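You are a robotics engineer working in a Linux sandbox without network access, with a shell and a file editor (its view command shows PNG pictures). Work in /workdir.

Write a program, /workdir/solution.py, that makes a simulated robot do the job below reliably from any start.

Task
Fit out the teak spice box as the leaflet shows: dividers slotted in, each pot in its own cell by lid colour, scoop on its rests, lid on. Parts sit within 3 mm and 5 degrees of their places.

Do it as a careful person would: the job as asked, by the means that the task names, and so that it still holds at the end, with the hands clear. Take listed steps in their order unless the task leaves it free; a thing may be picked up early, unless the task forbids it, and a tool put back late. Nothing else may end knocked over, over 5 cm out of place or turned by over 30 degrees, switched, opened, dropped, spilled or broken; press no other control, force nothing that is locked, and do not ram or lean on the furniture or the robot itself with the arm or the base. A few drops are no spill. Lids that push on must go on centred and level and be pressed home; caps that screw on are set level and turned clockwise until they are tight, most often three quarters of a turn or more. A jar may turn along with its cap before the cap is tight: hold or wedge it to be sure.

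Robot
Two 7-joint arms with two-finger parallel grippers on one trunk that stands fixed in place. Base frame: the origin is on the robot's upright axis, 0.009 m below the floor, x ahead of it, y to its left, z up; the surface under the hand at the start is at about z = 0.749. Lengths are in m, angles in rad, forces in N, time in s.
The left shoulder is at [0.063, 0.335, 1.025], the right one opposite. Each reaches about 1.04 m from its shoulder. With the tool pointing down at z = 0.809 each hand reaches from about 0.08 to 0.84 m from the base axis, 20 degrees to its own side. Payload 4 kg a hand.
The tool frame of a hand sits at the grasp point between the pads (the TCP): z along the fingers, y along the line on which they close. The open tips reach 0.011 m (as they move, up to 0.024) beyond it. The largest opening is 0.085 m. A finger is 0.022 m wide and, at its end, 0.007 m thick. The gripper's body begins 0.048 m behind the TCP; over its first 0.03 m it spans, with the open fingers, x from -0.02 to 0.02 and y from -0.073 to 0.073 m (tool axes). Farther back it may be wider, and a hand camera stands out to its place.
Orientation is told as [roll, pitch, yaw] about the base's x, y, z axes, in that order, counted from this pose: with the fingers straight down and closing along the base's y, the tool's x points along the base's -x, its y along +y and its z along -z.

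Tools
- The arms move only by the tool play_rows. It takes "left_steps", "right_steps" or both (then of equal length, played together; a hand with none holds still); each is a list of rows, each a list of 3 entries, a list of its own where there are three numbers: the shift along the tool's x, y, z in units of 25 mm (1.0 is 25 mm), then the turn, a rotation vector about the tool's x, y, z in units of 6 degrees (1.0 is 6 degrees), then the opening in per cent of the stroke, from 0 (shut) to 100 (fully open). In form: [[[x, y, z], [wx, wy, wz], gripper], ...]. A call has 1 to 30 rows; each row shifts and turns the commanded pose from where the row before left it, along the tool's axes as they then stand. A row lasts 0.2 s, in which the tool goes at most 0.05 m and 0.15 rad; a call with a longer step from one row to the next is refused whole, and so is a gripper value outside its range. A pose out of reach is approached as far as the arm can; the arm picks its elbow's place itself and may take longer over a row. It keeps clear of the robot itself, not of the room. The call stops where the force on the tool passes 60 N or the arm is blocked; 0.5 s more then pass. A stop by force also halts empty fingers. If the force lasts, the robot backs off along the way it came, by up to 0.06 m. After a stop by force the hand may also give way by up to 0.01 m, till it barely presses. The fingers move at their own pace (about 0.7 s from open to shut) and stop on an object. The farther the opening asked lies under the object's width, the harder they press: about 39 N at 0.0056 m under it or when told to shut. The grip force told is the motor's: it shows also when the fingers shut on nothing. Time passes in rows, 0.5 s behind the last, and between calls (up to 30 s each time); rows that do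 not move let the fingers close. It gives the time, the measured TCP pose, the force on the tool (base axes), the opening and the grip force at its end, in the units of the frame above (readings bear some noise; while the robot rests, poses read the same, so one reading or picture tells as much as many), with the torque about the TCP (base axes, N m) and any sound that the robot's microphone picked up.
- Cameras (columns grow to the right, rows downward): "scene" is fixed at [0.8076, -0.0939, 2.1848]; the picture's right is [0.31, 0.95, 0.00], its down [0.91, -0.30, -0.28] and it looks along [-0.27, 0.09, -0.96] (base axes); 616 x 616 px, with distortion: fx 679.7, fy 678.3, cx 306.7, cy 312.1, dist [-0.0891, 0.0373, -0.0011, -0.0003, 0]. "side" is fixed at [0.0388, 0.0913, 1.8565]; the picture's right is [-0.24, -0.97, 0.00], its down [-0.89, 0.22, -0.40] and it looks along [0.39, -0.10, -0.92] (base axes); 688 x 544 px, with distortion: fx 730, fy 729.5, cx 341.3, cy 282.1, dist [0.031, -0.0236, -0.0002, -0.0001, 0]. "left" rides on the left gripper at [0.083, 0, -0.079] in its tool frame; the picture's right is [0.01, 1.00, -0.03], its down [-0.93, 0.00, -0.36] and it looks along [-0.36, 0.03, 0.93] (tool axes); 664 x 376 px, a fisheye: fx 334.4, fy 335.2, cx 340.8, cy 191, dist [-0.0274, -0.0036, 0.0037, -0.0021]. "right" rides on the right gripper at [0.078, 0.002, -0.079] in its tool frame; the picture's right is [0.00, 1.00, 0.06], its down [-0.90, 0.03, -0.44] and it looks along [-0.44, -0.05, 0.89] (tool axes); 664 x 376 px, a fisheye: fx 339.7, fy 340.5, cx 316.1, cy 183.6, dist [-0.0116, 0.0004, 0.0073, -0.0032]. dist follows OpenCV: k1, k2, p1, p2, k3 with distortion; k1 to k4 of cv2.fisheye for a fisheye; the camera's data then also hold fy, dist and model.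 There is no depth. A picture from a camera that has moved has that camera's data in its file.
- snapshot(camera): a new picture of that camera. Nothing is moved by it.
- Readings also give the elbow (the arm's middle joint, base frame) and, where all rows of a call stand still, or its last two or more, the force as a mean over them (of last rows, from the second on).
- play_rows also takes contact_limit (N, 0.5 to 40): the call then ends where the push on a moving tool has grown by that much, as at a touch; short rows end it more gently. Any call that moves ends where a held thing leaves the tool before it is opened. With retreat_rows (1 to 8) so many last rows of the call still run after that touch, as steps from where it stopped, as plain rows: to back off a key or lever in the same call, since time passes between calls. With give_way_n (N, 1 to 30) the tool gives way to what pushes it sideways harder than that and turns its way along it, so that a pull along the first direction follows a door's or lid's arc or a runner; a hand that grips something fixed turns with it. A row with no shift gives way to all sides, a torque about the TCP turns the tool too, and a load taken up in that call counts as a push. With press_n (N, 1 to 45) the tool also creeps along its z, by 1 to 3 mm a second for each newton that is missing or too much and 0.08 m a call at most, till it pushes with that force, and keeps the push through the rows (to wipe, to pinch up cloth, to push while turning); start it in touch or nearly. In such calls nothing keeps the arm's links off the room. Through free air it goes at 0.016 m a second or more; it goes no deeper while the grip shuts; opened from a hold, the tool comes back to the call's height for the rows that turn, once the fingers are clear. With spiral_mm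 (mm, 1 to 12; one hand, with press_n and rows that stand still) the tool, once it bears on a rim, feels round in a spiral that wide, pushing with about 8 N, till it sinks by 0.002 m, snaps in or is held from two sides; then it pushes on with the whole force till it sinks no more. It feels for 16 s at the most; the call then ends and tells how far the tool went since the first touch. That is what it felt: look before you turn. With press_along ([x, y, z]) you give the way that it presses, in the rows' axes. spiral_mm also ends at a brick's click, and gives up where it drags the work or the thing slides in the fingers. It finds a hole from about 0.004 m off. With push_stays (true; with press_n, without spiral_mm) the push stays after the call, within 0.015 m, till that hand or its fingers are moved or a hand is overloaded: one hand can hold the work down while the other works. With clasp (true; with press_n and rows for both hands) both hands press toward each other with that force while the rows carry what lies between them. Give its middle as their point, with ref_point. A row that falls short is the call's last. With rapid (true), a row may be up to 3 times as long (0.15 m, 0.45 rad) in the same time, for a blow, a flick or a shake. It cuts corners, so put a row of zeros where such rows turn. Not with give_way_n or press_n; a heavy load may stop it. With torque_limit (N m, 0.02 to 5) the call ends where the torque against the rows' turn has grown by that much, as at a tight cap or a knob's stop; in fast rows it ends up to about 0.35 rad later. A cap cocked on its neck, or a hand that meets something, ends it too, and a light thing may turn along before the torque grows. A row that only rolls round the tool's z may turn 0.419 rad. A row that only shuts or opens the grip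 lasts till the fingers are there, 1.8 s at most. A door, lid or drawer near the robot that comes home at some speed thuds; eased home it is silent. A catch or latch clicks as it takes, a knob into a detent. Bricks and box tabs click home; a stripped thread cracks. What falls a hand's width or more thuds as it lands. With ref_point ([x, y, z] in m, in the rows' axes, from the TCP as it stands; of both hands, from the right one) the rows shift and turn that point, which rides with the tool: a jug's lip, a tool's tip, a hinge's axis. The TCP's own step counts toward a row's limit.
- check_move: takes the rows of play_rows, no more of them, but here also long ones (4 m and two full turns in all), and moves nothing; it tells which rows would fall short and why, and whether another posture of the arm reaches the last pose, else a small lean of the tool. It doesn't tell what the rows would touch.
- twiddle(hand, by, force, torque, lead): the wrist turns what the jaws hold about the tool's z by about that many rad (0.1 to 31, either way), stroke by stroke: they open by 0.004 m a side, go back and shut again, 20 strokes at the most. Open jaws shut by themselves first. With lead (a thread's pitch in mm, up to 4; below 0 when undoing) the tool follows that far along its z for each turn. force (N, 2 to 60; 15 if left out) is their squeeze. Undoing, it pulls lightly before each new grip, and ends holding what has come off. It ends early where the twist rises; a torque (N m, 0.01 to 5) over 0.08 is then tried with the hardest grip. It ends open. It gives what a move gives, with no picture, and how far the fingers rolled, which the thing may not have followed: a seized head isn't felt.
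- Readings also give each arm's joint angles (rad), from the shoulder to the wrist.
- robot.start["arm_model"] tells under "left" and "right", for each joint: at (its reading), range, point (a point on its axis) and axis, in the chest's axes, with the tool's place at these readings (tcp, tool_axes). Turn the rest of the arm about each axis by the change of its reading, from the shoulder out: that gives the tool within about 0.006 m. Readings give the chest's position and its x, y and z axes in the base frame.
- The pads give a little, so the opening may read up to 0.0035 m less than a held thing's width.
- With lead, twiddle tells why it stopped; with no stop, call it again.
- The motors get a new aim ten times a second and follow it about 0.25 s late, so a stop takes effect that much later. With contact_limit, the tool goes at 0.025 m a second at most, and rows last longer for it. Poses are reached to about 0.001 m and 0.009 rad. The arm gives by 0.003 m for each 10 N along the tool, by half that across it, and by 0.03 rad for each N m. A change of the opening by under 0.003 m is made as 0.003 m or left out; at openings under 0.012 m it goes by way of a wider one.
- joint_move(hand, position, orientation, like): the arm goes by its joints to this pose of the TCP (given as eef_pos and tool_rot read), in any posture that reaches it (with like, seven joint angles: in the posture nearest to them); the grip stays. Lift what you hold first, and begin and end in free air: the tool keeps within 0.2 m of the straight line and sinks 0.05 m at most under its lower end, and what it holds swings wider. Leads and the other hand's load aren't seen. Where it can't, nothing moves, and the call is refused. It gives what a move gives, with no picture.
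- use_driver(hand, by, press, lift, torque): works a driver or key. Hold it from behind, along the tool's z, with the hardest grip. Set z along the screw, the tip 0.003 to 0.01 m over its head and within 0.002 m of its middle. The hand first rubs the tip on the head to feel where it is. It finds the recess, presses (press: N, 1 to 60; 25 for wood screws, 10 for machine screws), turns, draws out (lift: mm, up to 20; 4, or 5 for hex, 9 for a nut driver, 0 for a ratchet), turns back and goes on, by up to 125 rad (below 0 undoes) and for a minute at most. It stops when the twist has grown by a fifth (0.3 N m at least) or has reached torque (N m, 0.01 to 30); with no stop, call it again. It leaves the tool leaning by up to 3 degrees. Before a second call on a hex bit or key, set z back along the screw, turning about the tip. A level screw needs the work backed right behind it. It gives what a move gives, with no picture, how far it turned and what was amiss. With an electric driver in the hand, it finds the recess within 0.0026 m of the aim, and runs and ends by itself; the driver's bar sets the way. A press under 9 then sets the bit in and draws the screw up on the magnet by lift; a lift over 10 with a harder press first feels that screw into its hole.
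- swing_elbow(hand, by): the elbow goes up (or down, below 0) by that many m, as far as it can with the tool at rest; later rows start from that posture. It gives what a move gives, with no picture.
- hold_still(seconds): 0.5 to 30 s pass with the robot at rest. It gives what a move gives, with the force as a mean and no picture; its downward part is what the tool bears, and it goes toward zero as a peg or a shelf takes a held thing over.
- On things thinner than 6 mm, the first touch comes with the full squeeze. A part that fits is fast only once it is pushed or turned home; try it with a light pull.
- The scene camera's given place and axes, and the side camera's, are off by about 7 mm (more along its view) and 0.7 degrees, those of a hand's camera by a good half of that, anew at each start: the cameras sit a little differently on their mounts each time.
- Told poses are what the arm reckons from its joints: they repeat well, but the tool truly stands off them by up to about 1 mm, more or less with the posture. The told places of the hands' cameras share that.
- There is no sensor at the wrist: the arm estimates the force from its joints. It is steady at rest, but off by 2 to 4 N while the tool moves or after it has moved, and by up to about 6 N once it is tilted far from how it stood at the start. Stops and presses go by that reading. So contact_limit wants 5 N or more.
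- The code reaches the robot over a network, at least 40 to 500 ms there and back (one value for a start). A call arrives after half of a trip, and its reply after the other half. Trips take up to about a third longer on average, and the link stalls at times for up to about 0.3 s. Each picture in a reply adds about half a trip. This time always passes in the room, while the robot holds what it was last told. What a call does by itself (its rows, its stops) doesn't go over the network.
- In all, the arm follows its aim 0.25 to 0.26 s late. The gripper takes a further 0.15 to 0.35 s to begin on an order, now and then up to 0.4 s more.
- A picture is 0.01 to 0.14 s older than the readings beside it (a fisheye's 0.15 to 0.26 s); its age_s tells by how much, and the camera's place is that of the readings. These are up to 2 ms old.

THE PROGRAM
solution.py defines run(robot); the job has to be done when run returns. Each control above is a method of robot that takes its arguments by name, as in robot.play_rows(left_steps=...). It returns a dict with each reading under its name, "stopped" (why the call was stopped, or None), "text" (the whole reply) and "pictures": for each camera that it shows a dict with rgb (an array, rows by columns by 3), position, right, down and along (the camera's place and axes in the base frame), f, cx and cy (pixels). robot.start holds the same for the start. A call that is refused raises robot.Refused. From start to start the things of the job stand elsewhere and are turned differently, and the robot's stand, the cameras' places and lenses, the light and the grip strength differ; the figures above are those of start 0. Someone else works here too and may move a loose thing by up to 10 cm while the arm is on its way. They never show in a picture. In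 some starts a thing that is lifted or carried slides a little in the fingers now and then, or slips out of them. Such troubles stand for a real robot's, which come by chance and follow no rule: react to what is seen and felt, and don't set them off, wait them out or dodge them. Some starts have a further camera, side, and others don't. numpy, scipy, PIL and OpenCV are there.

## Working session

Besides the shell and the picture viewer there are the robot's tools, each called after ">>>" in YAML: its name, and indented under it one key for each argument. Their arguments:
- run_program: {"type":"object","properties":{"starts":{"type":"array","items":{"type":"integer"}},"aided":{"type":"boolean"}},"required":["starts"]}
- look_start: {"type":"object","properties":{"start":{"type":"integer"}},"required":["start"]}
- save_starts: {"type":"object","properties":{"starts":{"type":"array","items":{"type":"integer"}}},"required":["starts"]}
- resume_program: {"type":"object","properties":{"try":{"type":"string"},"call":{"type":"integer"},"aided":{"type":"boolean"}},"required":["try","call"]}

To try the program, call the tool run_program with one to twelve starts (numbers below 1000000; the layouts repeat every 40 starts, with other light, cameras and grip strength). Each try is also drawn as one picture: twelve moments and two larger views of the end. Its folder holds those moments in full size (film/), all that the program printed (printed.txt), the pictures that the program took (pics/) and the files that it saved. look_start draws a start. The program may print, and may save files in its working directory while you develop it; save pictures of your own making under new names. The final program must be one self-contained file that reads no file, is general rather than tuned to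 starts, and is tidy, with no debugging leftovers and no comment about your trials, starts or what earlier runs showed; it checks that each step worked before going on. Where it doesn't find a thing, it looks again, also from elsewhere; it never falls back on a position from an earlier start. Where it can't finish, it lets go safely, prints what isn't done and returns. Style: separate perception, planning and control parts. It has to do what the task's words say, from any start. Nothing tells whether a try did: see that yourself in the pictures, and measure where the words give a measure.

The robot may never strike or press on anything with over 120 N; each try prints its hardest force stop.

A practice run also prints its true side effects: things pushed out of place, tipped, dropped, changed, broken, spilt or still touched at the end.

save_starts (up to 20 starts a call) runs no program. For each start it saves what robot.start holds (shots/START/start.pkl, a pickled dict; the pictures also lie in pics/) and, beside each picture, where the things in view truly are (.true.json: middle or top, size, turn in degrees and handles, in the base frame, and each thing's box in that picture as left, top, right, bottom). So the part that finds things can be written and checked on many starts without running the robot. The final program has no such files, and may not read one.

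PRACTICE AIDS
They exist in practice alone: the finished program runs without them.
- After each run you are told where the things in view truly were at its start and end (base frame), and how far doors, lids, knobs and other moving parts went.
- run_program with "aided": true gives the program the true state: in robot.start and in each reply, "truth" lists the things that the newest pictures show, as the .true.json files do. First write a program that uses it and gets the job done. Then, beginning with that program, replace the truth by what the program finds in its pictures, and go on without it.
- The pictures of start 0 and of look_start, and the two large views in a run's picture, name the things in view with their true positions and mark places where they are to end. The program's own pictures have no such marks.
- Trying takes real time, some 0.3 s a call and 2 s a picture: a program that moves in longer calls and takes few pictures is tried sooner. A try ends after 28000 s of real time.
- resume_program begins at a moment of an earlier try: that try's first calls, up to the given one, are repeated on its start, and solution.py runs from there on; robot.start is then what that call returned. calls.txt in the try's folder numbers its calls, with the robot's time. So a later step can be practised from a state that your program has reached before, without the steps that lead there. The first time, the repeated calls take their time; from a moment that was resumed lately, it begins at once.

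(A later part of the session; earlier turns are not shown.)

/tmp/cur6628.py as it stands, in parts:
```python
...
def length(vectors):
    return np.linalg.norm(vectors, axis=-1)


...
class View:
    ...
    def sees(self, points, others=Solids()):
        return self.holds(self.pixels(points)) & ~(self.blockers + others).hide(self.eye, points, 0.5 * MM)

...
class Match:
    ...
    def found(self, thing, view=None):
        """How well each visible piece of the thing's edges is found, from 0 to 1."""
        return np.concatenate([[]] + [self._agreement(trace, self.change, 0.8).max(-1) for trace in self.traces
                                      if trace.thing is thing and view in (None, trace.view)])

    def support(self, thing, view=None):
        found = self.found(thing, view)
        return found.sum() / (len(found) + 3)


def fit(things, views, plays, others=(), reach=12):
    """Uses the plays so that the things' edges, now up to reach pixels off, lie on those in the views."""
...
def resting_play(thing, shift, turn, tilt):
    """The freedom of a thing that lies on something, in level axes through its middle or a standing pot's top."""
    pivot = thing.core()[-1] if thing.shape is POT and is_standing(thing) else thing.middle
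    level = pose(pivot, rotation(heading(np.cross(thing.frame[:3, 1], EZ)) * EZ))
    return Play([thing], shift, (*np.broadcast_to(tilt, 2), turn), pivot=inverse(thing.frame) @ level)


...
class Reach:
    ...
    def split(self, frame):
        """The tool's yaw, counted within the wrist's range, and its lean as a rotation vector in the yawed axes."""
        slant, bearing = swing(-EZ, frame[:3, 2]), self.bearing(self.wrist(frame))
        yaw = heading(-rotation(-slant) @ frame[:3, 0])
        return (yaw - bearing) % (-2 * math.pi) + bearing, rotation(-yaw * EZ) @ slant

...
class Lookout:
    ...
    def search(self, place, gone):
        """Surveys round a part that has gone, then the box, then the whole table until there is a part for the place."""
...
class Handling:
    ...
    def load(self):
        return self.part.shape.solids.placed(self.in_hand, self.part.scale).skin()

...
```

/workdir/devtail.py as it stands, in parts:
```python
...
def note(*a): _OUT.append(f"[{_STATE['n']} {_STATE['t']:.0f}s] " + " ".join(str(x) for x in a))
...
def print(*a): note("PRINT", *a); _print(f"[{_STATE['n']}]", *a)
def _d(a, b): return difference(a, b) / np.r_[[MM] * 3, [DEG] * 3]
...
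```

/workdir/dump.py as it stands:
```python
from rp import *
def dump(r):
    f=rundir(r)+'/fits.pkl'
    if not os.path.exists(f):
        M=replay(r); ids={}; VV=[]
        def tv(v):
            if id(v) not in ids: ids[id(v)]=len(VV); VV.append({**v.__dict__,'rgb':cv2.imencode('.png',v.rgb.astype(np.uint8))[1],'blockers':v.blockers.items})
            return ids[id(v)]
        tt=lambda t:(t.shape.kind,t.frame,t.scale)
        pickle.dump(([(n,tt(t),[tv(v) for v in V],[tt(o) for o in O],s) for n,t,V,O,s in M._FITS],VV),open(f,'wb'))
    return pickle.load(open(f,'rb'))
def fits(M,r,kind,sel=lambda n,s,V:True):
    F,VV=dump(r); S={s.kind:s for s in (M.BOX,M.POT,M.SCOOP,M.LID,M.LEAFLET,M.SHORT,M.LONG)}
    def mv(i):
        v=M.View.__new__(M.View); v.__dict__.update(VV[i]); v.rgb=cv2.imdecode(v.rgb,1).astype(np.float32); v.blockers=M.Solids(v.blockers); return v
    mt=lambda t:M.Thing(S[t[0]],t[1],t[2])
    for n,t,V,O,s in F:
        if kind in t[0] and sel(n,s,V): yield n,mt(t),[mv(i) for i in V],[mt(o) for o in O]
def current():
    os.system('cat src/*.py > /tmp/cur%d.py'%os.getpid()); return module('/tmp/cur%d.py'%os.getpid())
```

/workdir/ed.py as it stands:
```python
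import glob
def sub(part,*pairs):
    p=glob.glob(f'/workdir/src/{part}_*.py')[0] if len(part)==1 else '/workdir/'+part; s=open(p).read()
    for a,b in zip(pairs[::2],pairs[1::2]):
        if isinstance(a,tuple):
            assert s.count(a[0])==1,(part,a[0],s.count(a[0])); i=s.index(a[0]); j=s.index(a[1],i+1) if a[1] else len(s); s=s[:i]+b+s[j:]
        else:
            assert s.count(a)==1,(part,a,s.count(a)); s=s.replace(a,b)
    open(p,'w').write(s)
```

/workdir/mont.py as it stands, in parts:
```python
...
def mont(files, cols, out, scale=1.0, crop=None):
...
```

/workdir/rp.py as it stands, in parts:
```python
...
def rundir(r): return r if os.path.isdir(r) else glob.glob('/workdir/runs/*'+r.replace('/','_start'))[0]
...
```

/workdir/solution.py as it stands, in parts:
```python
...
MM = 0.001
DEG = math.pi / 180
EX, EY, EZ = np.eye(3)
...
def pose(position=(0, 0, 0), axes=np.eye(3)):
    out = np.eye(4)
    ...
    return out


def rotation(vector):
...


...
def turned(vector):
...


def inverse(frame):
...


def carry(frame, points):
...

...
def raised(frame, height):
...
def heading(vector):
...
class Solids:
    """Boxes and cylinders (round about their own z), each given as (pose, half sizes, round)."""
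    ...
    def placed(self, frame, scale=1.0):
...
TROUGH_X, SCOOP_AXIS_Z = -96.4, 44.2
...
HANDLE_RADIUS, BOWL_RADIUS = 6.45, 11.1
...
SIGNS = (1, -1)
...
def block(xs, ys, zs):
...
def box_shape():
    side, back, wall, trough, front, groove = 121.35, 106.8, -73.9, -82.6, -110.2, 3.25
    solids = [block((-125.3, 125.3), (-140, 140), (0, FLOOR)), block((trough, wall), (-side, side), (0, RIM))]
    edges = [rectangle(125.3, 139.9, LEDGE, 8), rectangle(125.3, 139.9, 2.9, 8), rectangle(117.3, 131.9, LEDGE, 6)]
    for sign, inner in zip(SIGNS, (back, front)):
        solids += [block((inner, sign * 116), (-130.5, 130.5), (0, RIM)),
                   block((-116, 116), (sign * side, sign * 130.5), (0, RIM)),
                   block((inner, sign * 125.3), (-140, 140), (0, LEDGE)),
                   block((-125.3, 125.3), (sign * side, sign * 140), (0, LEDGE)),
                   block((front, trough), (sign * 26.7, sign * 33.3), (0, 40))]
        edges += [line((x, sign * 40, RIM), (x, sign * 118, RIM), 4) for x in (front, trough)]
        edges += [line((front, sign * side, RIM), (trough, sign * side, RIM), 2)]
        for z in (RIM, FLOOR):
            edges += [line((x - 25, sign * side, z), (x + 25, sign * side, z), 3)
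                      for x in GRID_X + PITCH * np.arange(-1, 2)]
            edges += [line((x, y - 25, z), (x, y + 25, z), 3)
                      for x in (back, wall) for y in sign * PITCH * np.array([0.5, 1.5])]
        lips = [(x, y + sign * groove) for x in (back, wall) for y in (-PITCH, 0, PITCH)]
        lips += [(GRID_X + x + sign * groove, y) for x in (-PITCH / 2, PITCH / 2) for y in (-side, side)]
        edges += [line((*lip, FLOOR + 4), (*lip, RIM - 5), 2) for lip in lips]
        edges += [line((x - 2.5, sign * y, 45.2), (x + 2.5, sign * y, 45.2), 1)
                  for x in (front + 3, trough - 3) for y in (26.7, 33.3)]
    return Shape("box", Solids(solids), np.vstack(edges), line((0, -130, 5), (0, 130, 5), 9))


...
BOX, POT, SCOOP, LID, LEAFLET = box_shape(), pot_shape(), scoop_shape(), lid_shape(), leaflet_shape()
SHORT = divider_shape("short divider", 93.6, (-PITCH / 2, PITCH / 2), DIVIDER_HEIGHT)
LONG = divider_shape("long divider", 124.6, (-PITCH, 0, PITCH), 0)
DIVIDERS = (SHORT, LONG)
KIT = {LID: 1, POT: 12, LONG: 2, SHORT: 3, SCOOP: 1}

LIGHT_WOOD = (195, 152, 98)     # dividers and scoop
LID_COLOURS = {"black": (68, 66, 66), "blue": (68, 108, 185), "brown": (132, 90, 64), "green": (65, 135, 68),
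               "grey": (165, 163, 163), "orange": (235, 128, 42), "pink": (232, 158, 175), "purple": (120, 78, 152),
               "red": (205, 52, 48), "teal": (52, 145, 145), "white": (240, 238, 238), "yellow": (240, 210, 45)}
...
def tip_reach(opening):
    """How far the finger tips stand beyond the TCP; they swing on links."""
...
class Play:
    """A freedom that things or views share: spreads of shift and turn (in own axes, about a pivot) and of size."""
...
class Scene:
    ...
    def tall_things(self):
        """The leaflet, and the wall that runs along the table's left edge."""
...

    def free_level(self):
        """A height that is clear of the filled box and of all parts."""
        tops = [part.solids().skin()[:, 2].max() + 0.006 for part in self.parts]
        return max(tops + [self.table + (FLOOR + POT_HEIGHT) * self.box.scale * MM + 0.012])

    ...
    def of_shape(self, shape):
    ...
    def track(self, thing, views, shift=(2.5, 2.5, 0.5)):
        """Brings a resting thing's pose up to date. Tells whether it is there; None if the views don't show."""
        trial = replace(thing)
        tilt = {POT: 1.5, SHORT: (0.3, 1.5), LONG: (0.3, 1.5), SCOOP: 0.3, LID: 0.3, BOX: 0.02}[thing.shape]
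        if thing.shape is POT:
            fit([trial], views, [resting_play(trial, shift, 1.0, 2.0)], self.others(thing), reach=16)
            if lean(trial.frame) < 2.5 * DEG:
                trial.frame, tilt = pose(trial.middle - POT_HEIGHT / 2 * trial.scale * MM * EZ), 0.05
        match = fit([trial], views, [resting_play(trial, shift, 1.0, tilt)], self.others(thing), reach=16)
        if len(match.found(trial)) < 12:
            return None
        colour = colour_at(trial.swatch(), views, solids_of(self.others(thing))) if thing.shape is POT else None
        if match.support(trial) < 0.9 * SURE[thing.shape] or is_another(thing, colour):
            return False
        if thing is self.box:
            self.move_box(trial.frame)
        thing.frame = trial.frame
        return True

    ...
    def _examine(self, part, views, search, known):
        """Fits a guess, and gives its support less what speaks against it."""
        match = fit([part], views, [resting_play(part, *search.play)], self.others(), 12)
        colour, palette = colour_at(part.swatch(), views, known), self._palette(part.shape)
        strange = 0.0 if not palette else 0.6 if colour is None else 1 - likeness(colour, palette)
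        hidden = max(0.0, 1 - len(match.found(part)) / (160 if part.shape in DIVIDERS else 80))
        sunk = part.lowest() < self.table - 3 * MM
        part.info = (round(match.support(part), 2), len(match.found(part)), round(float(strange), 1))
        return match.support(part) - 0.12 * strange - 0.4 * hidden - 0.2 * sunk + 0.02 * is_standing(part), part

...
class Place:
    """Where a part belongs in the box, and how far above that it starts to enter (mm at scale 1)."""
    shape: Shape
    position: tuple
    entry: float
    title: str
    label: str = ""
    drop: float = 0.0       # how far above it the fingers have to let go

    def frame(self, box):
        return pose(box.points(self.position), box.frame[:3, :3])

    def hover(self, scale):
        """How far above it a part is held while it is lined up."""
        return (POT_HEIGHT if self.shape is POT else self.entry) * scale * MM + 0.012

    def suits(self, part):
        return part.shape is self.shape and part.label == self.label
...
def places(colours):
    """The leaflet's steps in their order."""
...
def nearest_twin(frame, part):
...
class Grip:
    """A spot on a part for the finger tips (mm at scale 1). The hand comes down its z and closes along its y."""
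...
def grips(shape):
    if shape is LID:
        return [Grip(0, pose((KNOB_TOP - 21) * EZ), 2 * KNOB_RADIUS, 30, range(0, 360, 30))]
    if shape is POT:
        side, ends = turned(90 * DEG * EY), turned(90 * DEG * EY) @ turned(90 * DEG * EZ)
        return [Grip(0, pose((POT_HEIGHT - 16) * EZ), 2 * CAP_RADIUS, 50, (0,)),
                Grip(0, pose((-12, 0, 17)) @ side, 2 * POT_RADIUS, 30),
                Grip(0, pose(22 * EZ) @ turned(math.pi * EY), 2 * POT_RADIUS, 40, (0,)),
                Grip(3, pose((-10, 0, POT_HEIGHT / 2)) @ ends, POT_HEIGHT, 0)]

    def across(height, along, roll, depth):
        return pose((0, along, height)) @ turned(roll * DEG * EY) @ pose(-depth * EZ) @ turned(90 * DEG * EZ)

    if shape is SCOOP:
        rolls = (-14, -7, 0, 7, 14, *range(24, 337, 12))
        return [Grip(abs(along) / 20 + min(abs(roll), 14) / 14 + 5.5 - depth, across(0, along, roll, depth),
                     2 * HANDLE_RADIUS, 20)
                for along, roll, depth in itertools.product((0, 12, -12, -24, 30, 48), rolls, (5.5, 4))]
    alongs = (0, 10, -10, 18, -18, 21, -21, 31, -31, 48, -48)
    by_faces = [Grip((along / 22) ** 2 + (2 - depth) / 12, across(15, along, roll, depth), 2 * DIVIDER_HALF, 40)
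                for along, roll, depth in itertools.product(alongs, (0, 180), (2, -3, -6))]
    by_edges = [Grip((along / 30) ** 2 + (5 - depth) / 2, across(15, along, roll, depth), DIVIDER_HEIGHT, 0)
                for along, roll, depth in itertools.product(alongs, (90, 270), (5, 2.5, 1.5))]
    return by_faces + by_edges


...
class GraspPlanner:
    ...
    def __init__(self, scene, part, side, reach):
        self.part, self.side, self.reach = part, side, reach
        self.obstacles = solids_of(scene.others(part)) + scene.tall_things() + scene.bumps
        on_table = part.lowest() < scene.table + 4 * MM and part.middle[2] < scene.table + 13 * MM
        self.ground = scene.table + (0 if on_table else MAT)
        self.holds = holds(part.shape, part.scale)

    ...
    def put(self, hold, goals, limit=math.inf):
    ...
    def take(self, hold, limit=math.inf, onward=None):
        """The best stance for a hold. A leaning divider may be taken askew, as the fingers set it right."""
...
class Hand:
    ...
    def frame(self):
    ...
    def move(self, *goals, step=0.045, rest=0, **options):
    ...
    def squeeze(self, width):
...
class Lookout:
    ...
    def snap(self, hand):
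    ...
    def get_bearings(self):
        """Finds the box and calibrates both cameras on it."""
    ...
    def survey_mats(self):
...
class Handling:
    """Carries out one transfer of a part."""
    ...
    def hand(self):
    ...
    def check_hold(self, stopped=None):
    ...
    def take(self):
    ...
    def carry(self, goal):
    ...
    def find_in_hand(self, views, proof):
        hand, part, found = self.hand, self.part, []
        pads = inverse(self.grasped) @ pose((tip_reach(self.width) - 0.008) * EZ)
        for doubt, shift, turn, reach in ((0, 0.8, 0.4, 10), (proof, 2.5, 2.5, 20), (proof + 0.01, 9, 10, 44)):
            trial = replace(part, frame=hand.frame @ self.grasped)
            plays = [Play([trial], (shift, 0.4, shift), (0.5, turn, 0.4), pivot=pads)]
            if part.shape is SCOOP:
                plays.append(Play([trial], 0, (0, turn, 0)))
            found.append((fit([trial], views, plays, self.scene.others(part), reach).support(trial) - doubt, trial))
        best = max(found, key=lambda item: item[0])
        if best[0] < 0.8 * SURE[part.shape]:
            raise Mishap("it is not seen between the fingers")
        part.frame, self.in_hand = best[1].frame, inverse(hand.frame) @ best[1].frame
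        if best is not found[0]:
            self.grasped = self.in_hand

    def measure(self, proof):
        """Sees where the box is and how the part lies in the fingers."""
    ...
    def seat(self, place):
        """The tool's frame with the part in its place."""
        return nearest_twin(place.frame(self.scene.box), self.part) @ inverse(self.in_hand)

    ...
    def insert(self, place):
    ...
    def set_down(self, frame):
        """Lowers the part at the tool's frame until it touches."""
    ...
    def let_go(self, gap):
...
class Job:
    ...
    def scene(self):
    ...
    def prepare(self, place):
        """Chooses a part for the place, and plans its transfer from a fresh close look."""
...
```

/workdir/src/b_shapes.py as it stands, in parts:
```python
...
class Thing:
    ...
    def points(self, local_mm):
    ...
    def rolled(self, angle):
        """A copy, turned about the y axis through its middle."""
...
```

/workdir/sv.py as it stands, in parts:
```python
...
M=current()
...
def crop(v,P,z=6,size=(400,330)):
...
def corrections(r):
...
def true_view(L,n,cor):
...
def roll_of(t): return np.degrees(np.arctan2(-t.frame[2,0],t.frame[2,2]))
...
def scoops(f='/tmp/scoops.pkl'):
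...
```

View /workdir/v/a.png

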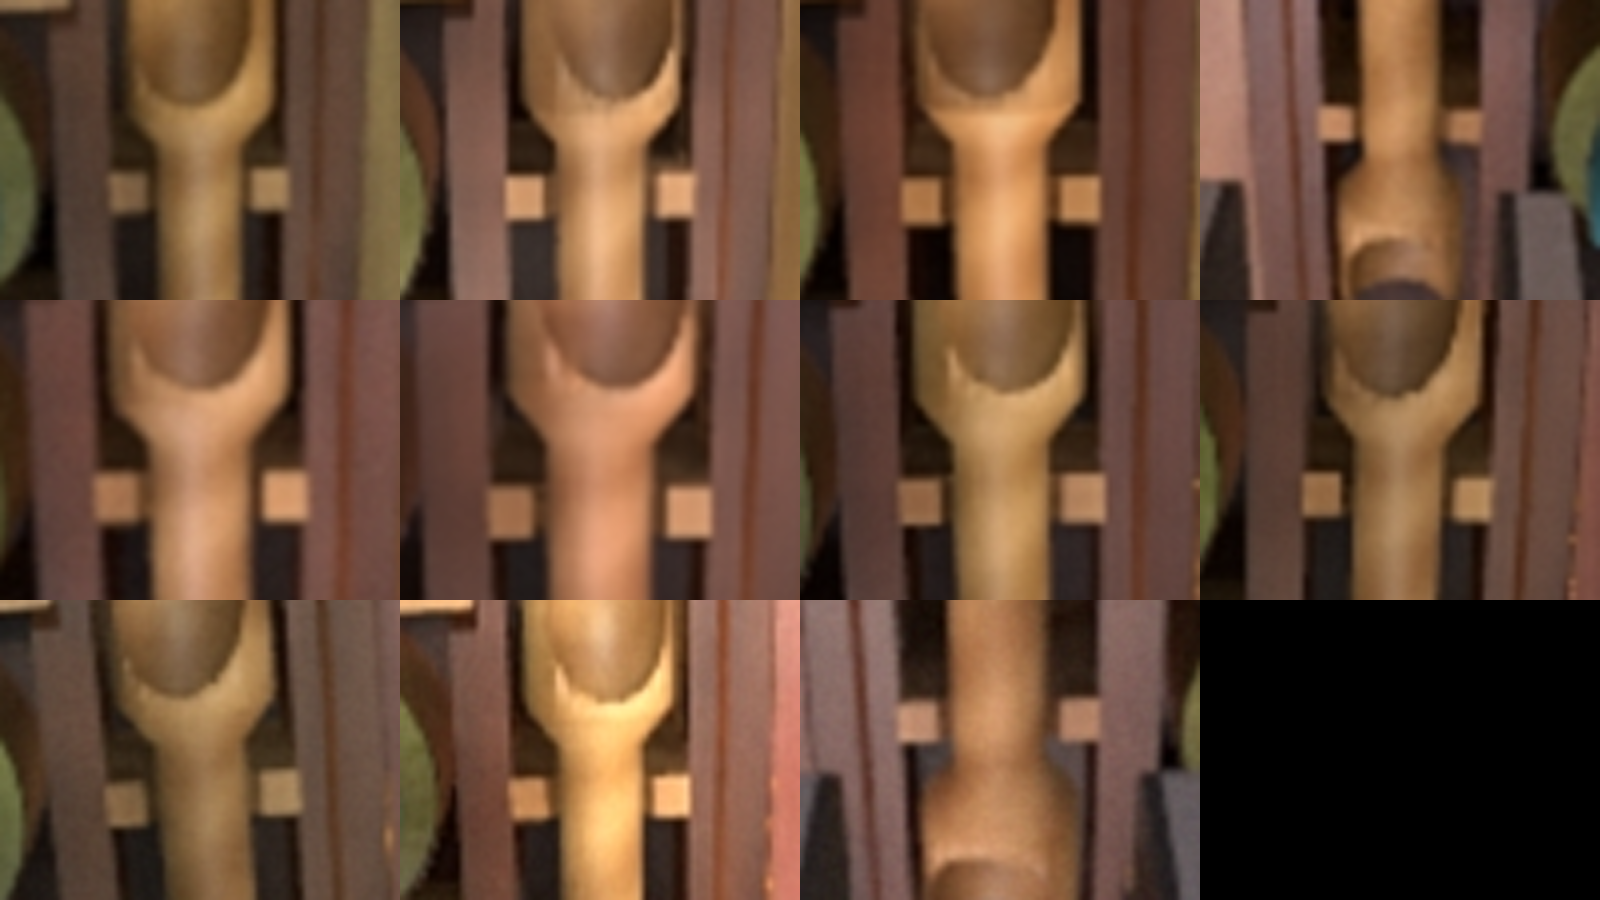

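```bash
cd /workdir && cat sd.py st.py | head -60; cat > q.py <<'EOF'
from sv import *
for r,t,V in scoops():
    t=t.rolled(-roll_of(t)*M.DEG); res=[]
    for roll in range(0,360,24):
        c=t.rolled(roll*M.DEG); m=M.fit([c],V,[M.resting_play(c,(2,5,3),2,(3,10))],(),12); f=m.found(c); res.append((m.support(c),(f-.35).sum(),roll_of(c),len(f)))
    a=max(res); b=max(res,key=lambda x:x[1]); o=max((x for x in res if abs(x[2]-b[2])>15),key=lambda x:x[1]); o2=max((x for x in res if abs(x[2]-b[2])>15))
    print(r,len(V),'by support %.2f %.0f %.1f %d'%a,'| by evidence %.2f %.0f %.1f %d'%b,'| next %.2f %.0f %.1f %d'%o,'| %.2f %.0f %.1f %d'%o2)
EOF
python q.py
```

```text
"""scatter data"""
from dump import *
np.set_printoptions(precision=1,suppress=True,linewidth=200)
def events(r): return pickle.load(open(rundir(r)+'/scatter.pkl','rb'))
def mv(M,d):
    v=M.View.__new__(M.View); v.__dict__.update(d); v.rgb=cv2.imdecode(v.rgb,1).astype(np.float32); v.blockers=M.Solids(v.blockers); return v
def mt(M,t): return M.Thing({s.kind:s for s in (M.BOX,M.POT,M.SCOOP,M.LID,M.LEAFLET,M.SHORT,M.LONG)}[t[0]],*t[1:])
if __name__=='__main__':
    ims=[]
    for n in (3,8,13,17,22,39):
        for i,(name,a,V) in enumerate(events(f'016/{n}')):
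            if i and 'pot' not in name:
                im=cv2.imdecode(V[1][0]['rgb'],1)[:,100:564,::-1].copy(); cv2.putText(im,f'{n}:{i} {name}',(3,18),0,.7,(0,255,255),2); ims.append(im)
    print(len(ims)); mont(ims,6,'v/a.png',0.65)
"""python st.py starts: the search on the scatter data"""
from sd import *
import time
M=current(); np.set_printoptions(precision=2)
ex,add=M.Scene._examine,M.Scene._add; R=[]; NEW=[]
def ex2(s,*a):
    r=ex(s,*a); R.append(r); return r
def sr2(s,p,v): p.rolls=np.array(sr(s,p,v))
def add2(s,p,v): add(s,p,v); NEW.append(p)
M.Scene._examine,M.Scene._add=ex2,add2
for n in sys.argv[1:]:
    E=events('016/'+n); T=[mt(M,t) for t in E[0][1]]; sc=M.Scene(T[0]); sc.parts=[t for t in T if t.shape in M.KIT]; sc.leaflet=next((t for t in T if t.shape is M.LEAFLET),None)
    for i,(name,(k,centre),VV) in enumerate(E[1:],1):
        if name=='lid': continue
        V=[mv(M,v[0]) for v in VV]; t0=time.time(); R.clear(); NEW.clear(); before=sc.missing()
        if T[k] in sc.parts: sc.lose(T[k])
        for p in list(sc.parts):
            if (np.abs(p.middle-centre)[:2]<.22).all() and sc.track(p,V) is False: sc.lose(p)
        sc.seek([s for s,c in sc.missing().items() if c!=before.get(s) or s is M.POT],M.Chart(V,centre,.27,.003),M.FALLEN)
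        tr=[o for v in VV for o in v[1] or []]
        print(f'{n}:{i}',name,f'{time.time()-t0:.0f}s','lost',[p.label for p in sc.lost]+[s.kind[:2] for s in sc.missing() if s is not M.POT],'other %.2f %s'%max([(m,np.array(p.info)) for m,p in R if all(M.length(p.middle-q.middle)>.03 for q in NEW)]+[(0,0)],key=lambda x:x[0]))
        for p in NEW[:0]: pass
        for p in NEW:
            same=[r for r in R if r[1].shape is p.shape]; e=min([(M.length(p.middle-o['centre']),o.get('tilt')) for o in tr if p.shape.kind in o['name']]+[(9,0)],key=lambda x:x[0])
            print('     ',p.label or p.shape.kind,'merit %.2f'%[m for m,q in R if q is p][0],*p.info,'ranks',[j for j,(m,q) in enumerate(same) if M.length(p.middle-q.middle)<.003][:3],'err %.1f'%(e[0]*1e3),'tilt',round(M.lean(p.frame)/M.DEG),e[1],flush=True)
            v=max(V,key=lambda v:-M.length(v.pixels(p.middle)-[332,150])); im=draw(M,v,[p],sc.others(p),2,crop=(560,400)); cv2.putText(im,f'{n}:{i}',(3,20),0,.7,(0,255,255),2); cv2.imwrite(f'v/s_{n}_{i}_{p.label or p.shape.kind[:2]}.png',im)
017/14 4 by support 0.78 104 -5.7 238 | by evidence 0.78 104 -5.7 238 | next 0.72 92 -26.3 244 | 0.75 83 -135.0 199
017/14 3 by support 0.79 79 -7.0 174 | by evidence 0.79 79 -7.0 174 | next 0.76 64 -124.7 149 | 0.77 62 -136.1 143
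017/14 3 by support 0.80 82 -10.3 178 | by evidence 0.80 82 -10.3 178 | next 0.75 74 -26.1 178 | 0.77 63 -135.9 143
017/14 3 by support 0.81 83 -10.9 173 | by evidence 0.81 83 -10.9 173 | next 0.77 64 -128.5 146 | 0.78 63 168.6 140
017/21 4 by support 0.72 92 5.0 242 | by evidence 0.72 92 5.0 242 | next 0.68 82 -18.7 244 | 0.71 72 159.0 196
017/21 3 by support 0.69 62 6.4 175 | by evidence 0.69 62 6.4 175 | next 0.59 44 -48.3 173 | 0.63 41 148.1 139
017/6 4 by support 0.76 100 4.8 240 | by evidence 0.76 100 4.8 240 | next 0.72 93 -14.5 244 | 0.73 76 163.0 194
017/6 3 by support 0.72 67 6.7 177 | by evidence 0.72 67 6.7 177 | next 0.62 49 -24.9 176 | 0.66 46 -130.0 145
017/7 4 by support 0.73 92 6.8 235 | by evidence 0.73 92 6.1 236 | next 0.71 88 -12.7 241 | 0.71 88 -12.7 241
017/7 3 by support 0.71 65 5.5 176 | by evidence 0.71 65 5.3 177 | next 0.63 45 -99.0 158 | 0.63 43 -130.5 149
017/39 4 by support 0.75 96 -1.8 235 | by evidence 0.75 96 -3.1 237 | next 0.68 82 30.4 240 | 0.72 72 -136.8 189
017/39 3 by support 0.78 77 -7.7 174 | by evidence 0.78 77 -7.7 174 | next 0.74 59 -128.1 144 | 0.74 59 -128.1 144
017/39 3 by support 0.74 72 -10.6 178 | by evidence 0.74 72 -10.6 178 | next 0.67 60 4.9 179 | 0.70 54 -127.1 149
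017/13 4 by support 0.74 89 -136.5 222 | by evidence 0.74 96 -9.3 243 | next 0.74 89 -136.5 222 | 0.74 89 -136.5 222
017/13 3 by support 0.78 78 -10.7 178 | by evidence 0.78 78 -10.7 178 | next 0.69 59 -81.6 170 | 0.72 55 -148.7 143
```

```bash
cd /workdir && cat > q.py <<'EOF'
from ed import sub
sub('b','''block((front, trough), (sign * 26.7, sign * 33.3), (0, 40))]
''','''block((front, trough), (sign * 26.7, sign * 33.3), (0, SCOOP_AXIS_Z - HANDLE_RADIUS))]
        solids += [block(xs, (sign * 26.7, sign * 33.3), (0, 45.2)) for xs in ((front, front + 6), (trough - 6, trough))]
''','''DIVIDERS = (SHORT, LONG)
''','''DIVIDERS = (SHORT, LONG)
SCOOP_HOLDERS = Solids(block((-12, 12), (sign * 25, sign * 35), (-15, 2)) for sign in SIGNS)
''')
sub('e','SCOOP: 0.3, LID','SCOOP: (1, 5), LID',
'''        hidden = max(0.0, 1 - len(match.found(part)) / (160 if part.shape in DIVIDERS else 80))
''','''        expected = {SHORT: 160, LONG: 160, SCOOP: 60 * len(views)}.get(part.shape, 80)
        hidden = max(0.0, 1 - len(match.found(part)) / expected)
''',
'''    def free_level(self):
''','''    def fixtures(self):
        """All that the fingers have to keep clear of besides the box and the parts."""
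        holders = [SCOOP_HOLDERS.placed(home.frame, home.scale) for home in self.homes if home.shape is SCOOP]
        return sum(holders, self.tall_things() + self.bumps)

    def free_level(self):
''')
sub('g','scene.tall_things() + scene.bumps','scene.fixtures()',
'''    drop: float = 0.0       # how far above it the fingers have to let go
''','''    drop: float = 0.0       # how far above it the fingers have to let go
    skew: float = 0.0       # a turn that takes up the play, so that a round part cannot roll in its place
''',
('        rolls = (-14, -7','    alongs = (0, 10'),'''        rolls = (-14, -7, 0, 7, 14, *range(24, 337, 12))
        return [Grip(abs(along + 5) / 20 + min(abs(roll), 14) / 14 + 5.5 - depth + spin / 90,
                     across(0, along, roll, depth), 2 * HANDLE_RADIUS, 20, (spin,))
                for along, roll, depth, spin in itertools.product((-5, 3, -20, 30, 54), rolls, (5.5, 4), (0, 180))]
''')
sub('j','plays.append(Play([trial], 0, (0, turn, 0)))','plays.append(Play([trial], 0, (0, 2 + turn, 0)))',
'''        return nearest_twin(place.frame(self.scene.box), self.part) @ inverse(self.in_hand)''',
'''        return nearest_twin(place.frame(self.scene.box), self.part) @ turned(place.skew * EZ) @ inverse(self.in_hand)''')
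EOF
python q.py; cat > exp_tail.py <<'EOF'
def _run(robot):
    job = Job(robot); lo = job.lookout; lo.get_bearings(); sc = job.scene
    place = places(list(LID_COLOURS))[-2]; sc.places = [place]; lo.survey_mats(); part = sc.of_shape(SCOOP)[0]
    rel = lambda: _d(inverse(place.frame(sc.box)) @ part.frame, pose())
    h0 = part.frame; home = pose(h0[:3, 3], rotation(heading(np.cross(h0[:3, 1], EZ)) * EZ))
    for skew in np.random.default_rng(int(sc.box.scale * 1e4)).permutation([1.3, -1.7, 2.1, -2.5, 1.7, -2.1]):
        place.skew = skew * DEG
        t, goal = job.prepare(place); H = Handling(lo, t); H.take(); H.carry(t.put.frame); H.insert(place); a = rel(); hand = H.hand; down = hand.frame
        H.let_go(t.put.gap); sc.track(part, [lo.snap(h) for h in job.hands.values()], (1.5, 1.5, 1.0)); b = rel()
        robot.hold_still(seconds=15); sc.track(part, [lo.snap(h) for h in job.hands.values()], (1.5, 1.5, 1.0)); c = rel()
        hand.move(raised(down, 0.01), step=0.01); hand.move(raised(down, -0.004), step=0.002, contact_limit=7); hand.move(raised(hand.frame, 0.0005)); hand.squeeze(H.width)
        H.in_hand = H.grasped = inverse(hand.frame) @ part.frame; w = hand.width
        hand.move(raised(hand.frame, 0.012), step=0.004)
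        note(f"EXP skew {skew} held {a} free {b} later {c[4]:.1f} retake {w / MM:.1f} {hand.width / MM:.1f} depth {(tip_reach(H.width) - H.in_hand[2, 3]) / MM:.1f}")
        H.check_hold(); H.measure(0); goal = home @ inverse(H.in_hand); H.carry(goal); H.set_down(goal); H.let_go(0.008)
EOF
cat src/*.py devtail.py exp_tail.py > solution.py; python -m py_compile solution.py
```

```text
(no output)
```

>>> run_program:
  starts: [5,9,12]
  aided: true

```text
start 5: the program ran to its end; ended at 746 s after 316 calls; force stops 1, the hardest at 60 N; side effects: none; picture: runs/019_start5/film.png
truly, at the start (base frame, m): teak spice box middle [0.648, 0.016, 0.771], turned -84.0 degrees; short divider middle [0.516, -0.322, 0.772], turned 100.0 degrees; short divider middle [0.552, -0.316, 0.772], turned 100.0 degrees; short divider middle [0.588, -0.31, 0.772], turned 100.0 degrees; long divider middle [0.436, 0.314, 0.772], turned 94.0 degrees; long divider middle [0.472, 0.316, 0.772], turned 94.0 degrees; turmeric pot middle [0.734, 0.279, 0.788], turned 152.0 degrees; pepper pot middle [0.649, 0.352, 0.788], turned 91.0 degrees; chilli pot middle [0.719, 0.46, 0.788], turned -57.0 degrees; salt pot middle [0.712, 0.376, 0.788], turned -110.0 degrees; cardamom pot middle [0.655, 0.429, 0.788], turned -44.0 degrees; urad dal pot middle [0.573, 0.297, 0.788], turned -20.0 degrees; cloves pot middle [0.667, 0.29, 0.788], turned -96.0 degrees; toor dal pot middle [0.655, 0.217, 0.788], turned 153.0 degrees; cumin pot middle [0.757, 0.21, 0.788], turned -164.0 degrees; hing pot middle [0.588, 0.461, 0.788], turned -1.0 degrees
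truly, at the end (base frame, m): teak spice box middle [0.647, 0.016, 0.771], turned -83.0 degrees; short divider middle [0.516, -0.322, 0.772], turned 100.0 degrees; short divider middle [0.552, -0.316, 0.772], turned 100.0 degrees; short divider middle [0.588, -0.31, 0.772], turned 100.0 degrees; long divider middle [0.435, 0.314, 0.772], turned 94.0 degrees; long divider middle [0.472, 0.316, 0.772], turned 94.0 degrees; turmeric pot middle [0.734, 0.279, 0.788], turned 152.0 degrees; pepper pot middle [0.648, 0.352, 0.788], turned 91.0 degrees; chilli pot middle [0.719, 0.46, 0.788], turned -57.0 degrees; salt pot middle [0.711, 0.376, 0.788], turned -110.0 degrees; cardamom pot middle [0.654, 0.429, 0.788], turned -44.0 degrees; urad dal pot middle [0.57, 0.267, 0.788], turned -18.0 degrees; cloves pot middle [0.667, 0.29, 0.788], turned -96.0 degrees; toor dal pot middle [0.655, 0.217, 0.788], turned 153.0 degrees; cumin pot middle [0.756, 0.21, 0.788], turned -164.0 degrees; hing pot middle [0.588, 0.461, 0.788], turned -1.0 degrees
[316] real 786 cpu 132 elbow (0.378, 50)

start 9: the program ran to its end; ended at 397 s after 181 calls; force stops 1, the hardest at 60 N; side effects: none; picture: runs/019_start9/film.png
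truly, at the start (base frame, m): teak spice box middle [0.602, -0.039, 0.765], turned -81.0 degrees; short divider middle [0.4, -0.356, 0.766], turned 83.0 degrees; short divider middle [0.429, -0.359, 0.766], turned 88.0 degrees; short divider middle [0.464, -0.352, 0.766], turned 88.0 degrees; long divider middle [0.406, 0.272, 0.766], turned -92.0 degrees; long divider middle [0.44, 0.271, 0.766], turned 88.0 degrees; turmeric pot middle [0.622, 0.383, 0.781], turned -45.0 degrees; pepper pot middle [0.617, 0.316, 0.781], turned 126.0 degrees; chilli pot middle [0.702, 0.239, 0.781], turned 28.0 degrees; salt pot middle [0.687, 0.171, 0.781], turned -34.0 degrees; cardamom pot middle [0.684, 0.296, 0.781], turned 91.0 degrees; urad dal pot middle [0.545, 0.381, 0.781], turned -47.0 degrees; cloves pot middle [0.696, 0.354, 0.781], turned 63.0 degrees; toor dal pot middle [0.619, 0.148, 0.781], turned -49.0 degrees; cumin pot middle [0.554, 0.239, 0.781], turned 65.0 degrees; hing pot middle [0.545, 0.314, 0.781], turned -61.0 degrees
truly, at the end (base frame, m): teak spice box middle [0.602, -0.039, 0.765], turned -81.0 degrees; short divider middle [0.4, -0.356, 0.766], turned 83.0 degrees; short divider middle [0.429, -0.359, 0.766], turned 88.0 degrees; short divider middle [0.464, -0.352, 0.766], turned 88.0 degrees; long divider middle [0.407, 0.272, 0.766], turned -92.0 degrees; long divider middle [0.44, 0.271, 0.766], turned 88.0 degrees; turmeric pot middle [0.622, 0.383, 0.781], turned -45.0 degrees; pepper pot middle [0.617, 0.316, 0.781], turned 126.0 degrees; chilli pot middle [0.703, 0.239, 0.781], turned 28.0 degrees; salt pot middle [0.688, 0.171, 0.781], turned -34.0 degrees; cardamom pot middle [0.684, 0.296, 0.781], turned 91.0 degrees; urad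 dal pot middle [0.545, 0.381, 0.781], turned -47.0 degrees; cloves pot middle [0.696, 0.354, 0.781], turned 63.0 degrees; toor dal pot middle [0.619, 0.148, 0.781], turned -49.0 degrees; cumin pot middle [0.556, 0.238, 0.781], turned 63.0 degrees; hing pot middle [0.546, 0.314, 0.781], turned -61.0 degrees
[179] Traceback (most recent call last):
  File "solution.py", line 2279, in run
    try: _run(_Rec(robot))
         ~~~~^^^^^^^^^^^^^
  File "solution.py", line 2294, in _run
    t, goal = job.prepare(place); H = Handling(lo, t); H.take(); H.carry(t.put.frame); H.insert(place); a = rel(); hand = H.hand; down = hand.frame
              ~~~~~~~~~~~^^^^^^^
  File "solution.py", line 2138, in prepare
    raise Mishap("it is no longer where it was")
<run_path>.Mishap: it is no longer where it was

[181] real 407 cpu 28 elbow (0.3449, 50)

start 12: the program ran to its end; ended at 675 s after 312 calls; force stops 0; side effects: none; picture: runs/019_start12/film.png
truly, at the start (base frame, m): teak spice box middle [0.588, -0.096, 0.752], turned -105.0 degrees; short divider middle [0.34, -0.413, 0.753], turned 89.0 degrees; short divider middle [0.375, -0.414, 0.753], turned 89.0 degrees; short divider middle [0.409, -0.414, 0.753], turned 89.0 degrees; long divider middle [0.422, 0.274, 0.753], turned 75.0 degrees; long divider middle [0.463, 0.246, 0.753], turned 73.0 degrees; turmeric pot middle [0.736, 0.305, 0.768], turned -173.0 degrees; pepper pot middle [0.552, 0.281, 0.768], turned -78.0 degrees; chilli pot middle [0.725, 0.234, 0.768], turned -95.0 degrees; salt pot middle [0.654, 0.321, 0.768], turned 163.0 degrees; cardamom pot middle [0.544, 0.138, 0.768], turned -103.0 degrees; urad dal pot middle [0.654, 0.257, 0.768], turned 97.0 degrees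; cloves pot middle [0.667, 0.101, 0.768], turned -56.0 degrees; toor dal pot middle [0.566, 0.204, 0.768], turned 95.0 degrees; cumin pot middle [0.633, 0.163, 0.768], turned 3.0 degrees; hing pot middle [0.696, 0.161, 0.768], turned 163.0 degrees
truly, at the end (base frame, m): teak spice box middle [0.588, -0.096, 0.752], turned -105.0 degrees; short divider middle [0.34, -0.413, 0.753], turned 89.0 degrees; short divider middle [0.375, -0.414, 0.753], turned 89.0 degrees; short divider middle [0.409, -0.414, 0.753], turned 89.0 degrees; long divider middle [0.422, 0.274, 0.753], turned 75.0 degrees; long divider middle [0.463, 0.246, 0.753], turned 73.0 degrees; turmeric pot middle [0.736, 0.305, 0.768], turned -173.0 degrees; pepper pot middle [0.552, 0.281, 0.768], turned -78.0 degrees; chilli pot middle [0.725, 0.234, 0.768], turned -95.0 degrees; salt pot middle [0.654, 0.321, 0.768], turned 163.0 degrees; cardamom pot middle [0.544, 0.138, 0.768], turned -103.0 degrees; urad dal pot middle [0.654, 0.257, 0.768], turned 97.0 degrees; cloves pot middle [0.667, 0.101, 0.768], turned -56.0 degrees; toor dal pot middle [0.568, 0.202, 0.768], turned 92.0 degrees; cumin pot middle [0.633, 0.163, 0.768], turned 3.0 degrees; hing pot middle [0.696, 0.161, 0.768], turned 163.0 degrees
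[312] real 661 cpu 40 elbow (0.3209, 38)
```

```bash
cd /workdir && for s in 5 9 12; do echo "-- $s"; grep "EXP\|STOP\|SHORT\|TEXT" runs/019_start$s/notes.txt | grep -v "as much as was asked" | cut -c1-220; grep " take " runs/019_start$s/notes.txt | cut -c1-170 | head -3; done
```

```text
-- 5
[82 210s] EXP skew -2.1 held [-0.08 -0.8   2.75  0.43  0.16 -1.77] free [-0.24 -0.61  0.13 -0.1  11.84  0.11] later 12.5 retake 12.5 12.0 depth -0.2
[114 282s] STOP stopped in row 3 (left hand): the force on the tool passed its limit at 60 N (the readings are from after the stop); the commanded pose is now the mea [('left', [-0.2, -0.4, 3.8])]
[125 310s] EXP skew 2.1 held [ 0.16 -1.03  3.96 -0.62 -0.18  1.96] free [-0.66 -0.52  1.14  0.08  8.75  0.31] later 9.3 retake 12.0 12.0 depth 0.1
[173 423s] EXP skew 1.3 held [-0.35 -0.4   0.9  -0.45 -0.07  0.75] free [ 0.06 -1.21 -0.59 -0.86 -8.94  0.02] later -10.6 retake 11.6 11.6 depth -2.2
[218 524s] EXP skew 1.7 held [ 0.19 -0.27  2.77  0.31 -0.37  1.15] free [-0.2  -0.39  0.33 -0.13 -3.75  0.21] later -3.4 retake 12.5 12.5 depth -1.6
[261 625s] EXP skew -2.5 held [ 0.45 -0.16  2.03  0.07 -0.1  -1.94] free [ 0.01  0.16 -0.17 -0.16 -8.12  0.13] later -8.5 retake 12.5 12.5 depth -2.0
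[304 726s] EXP skew -1.7 held [ 0.04 -0.43  5.31  0.06  0.28 -1.8 ] free [-0.16 -0.52  1.11  0.61 10.52  0.34] later 11.5 retake 12.0 12.0 depth -0.6
[313 744s]   SHORT left [ 7.09  1.   -4.54 -0.22  0.12 -0.01] [0.5  0.32 0.82] [-0.12  0.64 -0.04  2.52  0.18 -0.74  1.5 ]
[49 141s] take cost 5.57: left cost 3.01 gap 2.5 yaw -266 tilt 10 hold [ 0.    6.11 21.65] -> left cost 0.58 gap 6.0 yaw -263 tilt 10 hold [ 0.    6.11 21.65] 
[94 242s] take cost 8.77: left cost 3.15 gap 2.5 yaw -266 tilt 14 hold [-7.8   2.9  17.53] -> left cost 4.22 gap 2.5 yaw -264 tilt 24 hold [-7.8   2.9  17.53] 
[137 344s] take cost 12.02: left cost 3.84 gap 9.0 yaw -86 tilt 20 hold [-7.8   2.9  17.53] -> left cost 4.78 gap 2.5 yaw -83 tilt 24 hold [-7.8   2.9  17.53] 
-- 9
[82 204s] EXP skew -2.1 held [ 0.28  0.19  2.12  0.56 -0.49 -2.19] free [-0.1   0.16 -0.15 -0.81 16.62 -0.11] later 17.3 retake 11.6 11.6 depth 0.8
[125 291s] EXP skew 1.3 held [ 0.18 -0.18  1.35 -0.03 -0.7   0.93] free [  0.16  -0.28  -0.32  -0.86 -11.91   0.13] later -12.7 retake 11.6 11.6 depth 0.7
[156 345s] STOP stopped in row 1 (left hand): the force on the tool passed its limit at 60 N (the readings are from after the stop); the commanded pose is now the mea [('left', [-0.9, -0.5, 0.5])]
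[168 376s] EXP skew -1.7 held [ 0.3   0.09  0.99  0.49 -1.59 -1.21] free [ 0.23  0.46 -0.34 -0.76  3.84 -0.01] later 4.2 retake 11.6 11.2 depth 0.8
[173 384s] STOP stopped in row 7 (left hand): the held thing left the tool; the commanded pose is now the measured one [('left', [0.2, -1.8, 0.4])]
[49 139s] take cost 1.82: left cost 0.25 gap 6.0 yaw -272 tilt 5 hold [ 0.   -4.54 20.87] -> left cost 0.08 gap 6.0 yaw -260 tilt 0 hold [ 0.   -4.54 20.87] 
[94 229s] take cost 1.80: left cost 0.22 gap 6.0 yaw -272 tilt 1 hold [ 0.   -4.54 20.87] -> left cost 0.08 gap 6.0 yaw -261 tilt 0 hold [ 0.   -4.54 20.87] 
[137 314s] take cost 1.79: left cost 0.21 gap 6.0 yaw -272 tilt 2 hold [ 0.   -4.54 20.87] -> left cost 0.08 gap 6.0 yaw -260 tilt 0 hold [ 0.   -4.54 20.87] 
-- 12
[85 220s] EXP skew 1.3 held [ 0.08 -0.34  2.19 -0.26  2.12  1.09] free [ -0.2   -0.36  -0.59  -0.31 -10.7    0.07] later -12.1 retake 11.6 11.6 depth 1.2
[128 307s] EXP skew -2.5 held [ 0.5   0.26  2.83  0.41  0.26 -2.29] free [-0.02 -0.77  4.64  1.25  7.82  0.2 ] later 7.6 retake 12.0 11.6 depth 4.7
[171 394s] EXP skew 2.1 held [ 0.36  0.63  2.62 -0.4  -1.76  2.25] free [ -0.06  -0.37   5.14   0.84 -17.57  -0.32] later -17.5 retake 11.6 11.6 depth 8.1
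[214 480s] EXP skew 1.7 held [ 0.29  0.15  1.97 -0.3   0.34  1.33] free [-0.    0.06 -0.15 -0.8  17.04 -0.08] later 17.8 retake 11.6 11.6 depth 1.0
[254 563s]   SHORT left [ 0.7  -0.2   4.8  -0.09 -0.51  0.05] [ 0.5  -0.08  0.79] [ 0.92  0.96  0.38  1.19 -0.36  1.07  1.35]
[257 569s] EXP skew -1.7 held [-0.03  0.37  1.89  0.23  0.34 -1.44] free [-0.07  0.34 -0.45 -0.79 11.84 -0.07] later 12.0 retake 12.0 11.6 depth 1.0
[297 651s]   SHORT left [ 0.5  -0.4   4.6  -0.23 -0.35 -0.4 ] [ 0.5  -0.08  0.79] [ 0.91  0.97  0.37  1.17 -0.36  1.09  1.36]
[300 656s] EXP skew -2.1 held [ 0.05 -0.4   2.41  0.01  0.5  -1.73] free [ 0.03 -0.54  0.01 -0.97  9.74  0.02] later 10.0 retake 12.0 11.6 depth 1.2
[52 155s] take cost 2.02: left cost 0.37 gap 6.0 yaw -285 tilt 5 hold [ 0.   -4.63 20.79] -> left cost 0.16 gap 6.0 yaw -285 tilt 0 hold [ 0.   -4.63 20.79] 
[97 244s] take cost 3.50: left cost 1.84 gap 4.0 yaw -286 tilt 9 hold [ 0.   -4.63 20.79] -> left cost 0.16 gap 6.0 yaw -285 tilt 0 hold [ 0.   -4.63 20.79] 
[140 332s] take cost 2.10: left cost 0.44 gap 6.0 yaw -285 tilt 0 hold [ 0.   -4.63 20.79] -> left cost 0.16 gap 6.0 yaw -285 tilt 0 hold [ 0.   -4.63 20.79] 
```

```bash
cd /workdir && python tl.py 019/5 109 116 | cut -c1-130; python tl.py 019/9 151 158 | cut -c1-130;  python tl.py 019/5 20 316 "urad" | grep -B3 "urad" | cut -c1-110 | head -30; python tl.py 019/9 20 180 "cumin" | grep -B3 "cumin" | cut -c1-110 | head -20; cat > q.py <<'EOF'
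from sv import *
ims=[]
for r in ('019/5','019/9','019/12','017/21'):
    s,L=load(r); cor,scale=corrections(r); l=[l for l in open(rundir(r)+'/notes.txt') if '] calibrate' in l][-1]; m=re.search(r'calibrate \[(.*?)\] (\S+)',l)
    B=M.Thing(M.BOX,M.pose(np.array(m.group(1).split(),float)/1e3,M.rotation(float(m.group(2))*M.DEG*M.EZ)),scale); C=[]
    for n in range(1,50):
        if L[n-1][0]=='snapshot':
            v=true_view(L,n,cor)
            for y in(30,-30):
                p=B.points((-96.4,y,40)); d=M.carry(M.inverse(B.frame),v.eye)-M.carry(M.inverse(B.frame),p)
                if v.sees(p[None])[0]: C.append((abs(d[1])/M.length(d)**2.5*(abs(d[0])<abs(d[1])),n,p,v))
    for _,n,p,v in sorted(C,key=lambda c:-c[0])[:2]: ims.append(crop(v,p,7,(392,300)))
mont(ims,4,'v/a.png')
EOF
python q.py
```

```text
109 play_ l 7 277.9 [0.5475, 0.007, 0.8136] 0.0125 [0.5, -1.4, -0.8] ["stopped in row 7 (left hand): the force on the tool changed
110 snaps r 0
111 snaps l 0
112 play_ l 3 279.5 [0.5473, 0.0068, 0.8147] 0.0125 [0.7, -1.0, -1.6] []
113 play_ l 2 280.9 [0.5474, 0.0077, 0.8149] 0.0176 [2.4, -0.1, -2.0] []
114 play_ l 7 281.9 [0.546, 0.0069, 0.8179] 0.0176 [-0.2, -0.4, 3.8] ['stops so far: 1, the hardest at 60 N', 'stopped in row 3 (l
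115 play_ l 5 283.5 [0.5358, 0.0073, 0.8814] 0.0181 [1.6, -0.3, -1.5] ['stops so far: 1, the hardest at 60 N']
116 snaps r 0
151 play_ l 4 339.7 [0.5162, -0.0582, 0.8168] 0.0116 [-1.5, -1.7, 0.5] []
152 play_ l 7 341.8 [0.5166, -0.0575, 0.8068] 0.0116 [-2.8, 0.2, 7.9] []
153 snaps r 0
154 snaps l 0
155 play_ l 3 343.6 [0.5166, -0.0575, 0.8067] 0.0116 [-1.8, -1.5, 6.0] []
156 play_ l 2 345.1 [0.5168, -0.0575, 0.8075] 0.014 [-0.9, -0.5, 0.5] ['stops so far: 1, the hardest at 60 N', 'stopped in row 1 (
157 play_ l 7 347.2 [0.5168, -0.0579, 0.8381] 0.0237 [-1.1, -0.1, -2.0] ['stops so far: 1, the hardest at 60 N']
158 play_ l 4 348.6 [0.5164, -0.0571, 0.8771] 0.0237 [0.2, -0.7, -1.5] ['stops so far: 1, the hardest at 60 N']
20 snaps r 0
       urad dal pot [0.573, 0.297, 0.788] -20.0 0
--
48 play_ l 16 140.7 [0.4914, 0.31, 0.8829] 0.0853 [-0.2, -1.0, -1.9] []
49 snaps l 0
50 play_ l 12 149.8 [0.5041, 0.3192, 0.8711] 0.0176 [0.5, -1.3, -2.2] []
       urad dal pot [0.569, 0.267, 0.788] -17.0 0
20 snaps r 0
       cumin pot [0.554, 0.239, 0.781] 65.0 0Traceback (most recent call last):
  File "/workdir/tl.py", line 11, in <module>
    print(i+1,n[:5],side[0],len(k.get(side+'_steps',[])),*([c['time_s'],c[side+'_eef_pos'],c[side+'_width'],c[side+'_force'],extra(c)] if n!='snapshot' else []))
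                    ~~~~^^^
TypeError: 'NoneType' object is not subscriptable
Traceback (most recent call last):
  File "/workdir/tl.py", line 11, in <module>
    print(i+1,n[:5],side[0],len(k.get(side+'_steps',[])),*([c['time_s'],c[side+'_eef_pos'],c[side+'_width'],c[side+'_force'],extra(c)] if n!='snapshot' else []))
                    ~~~~^^^
TypeError: 'NoneType' object is not subscriptable
```

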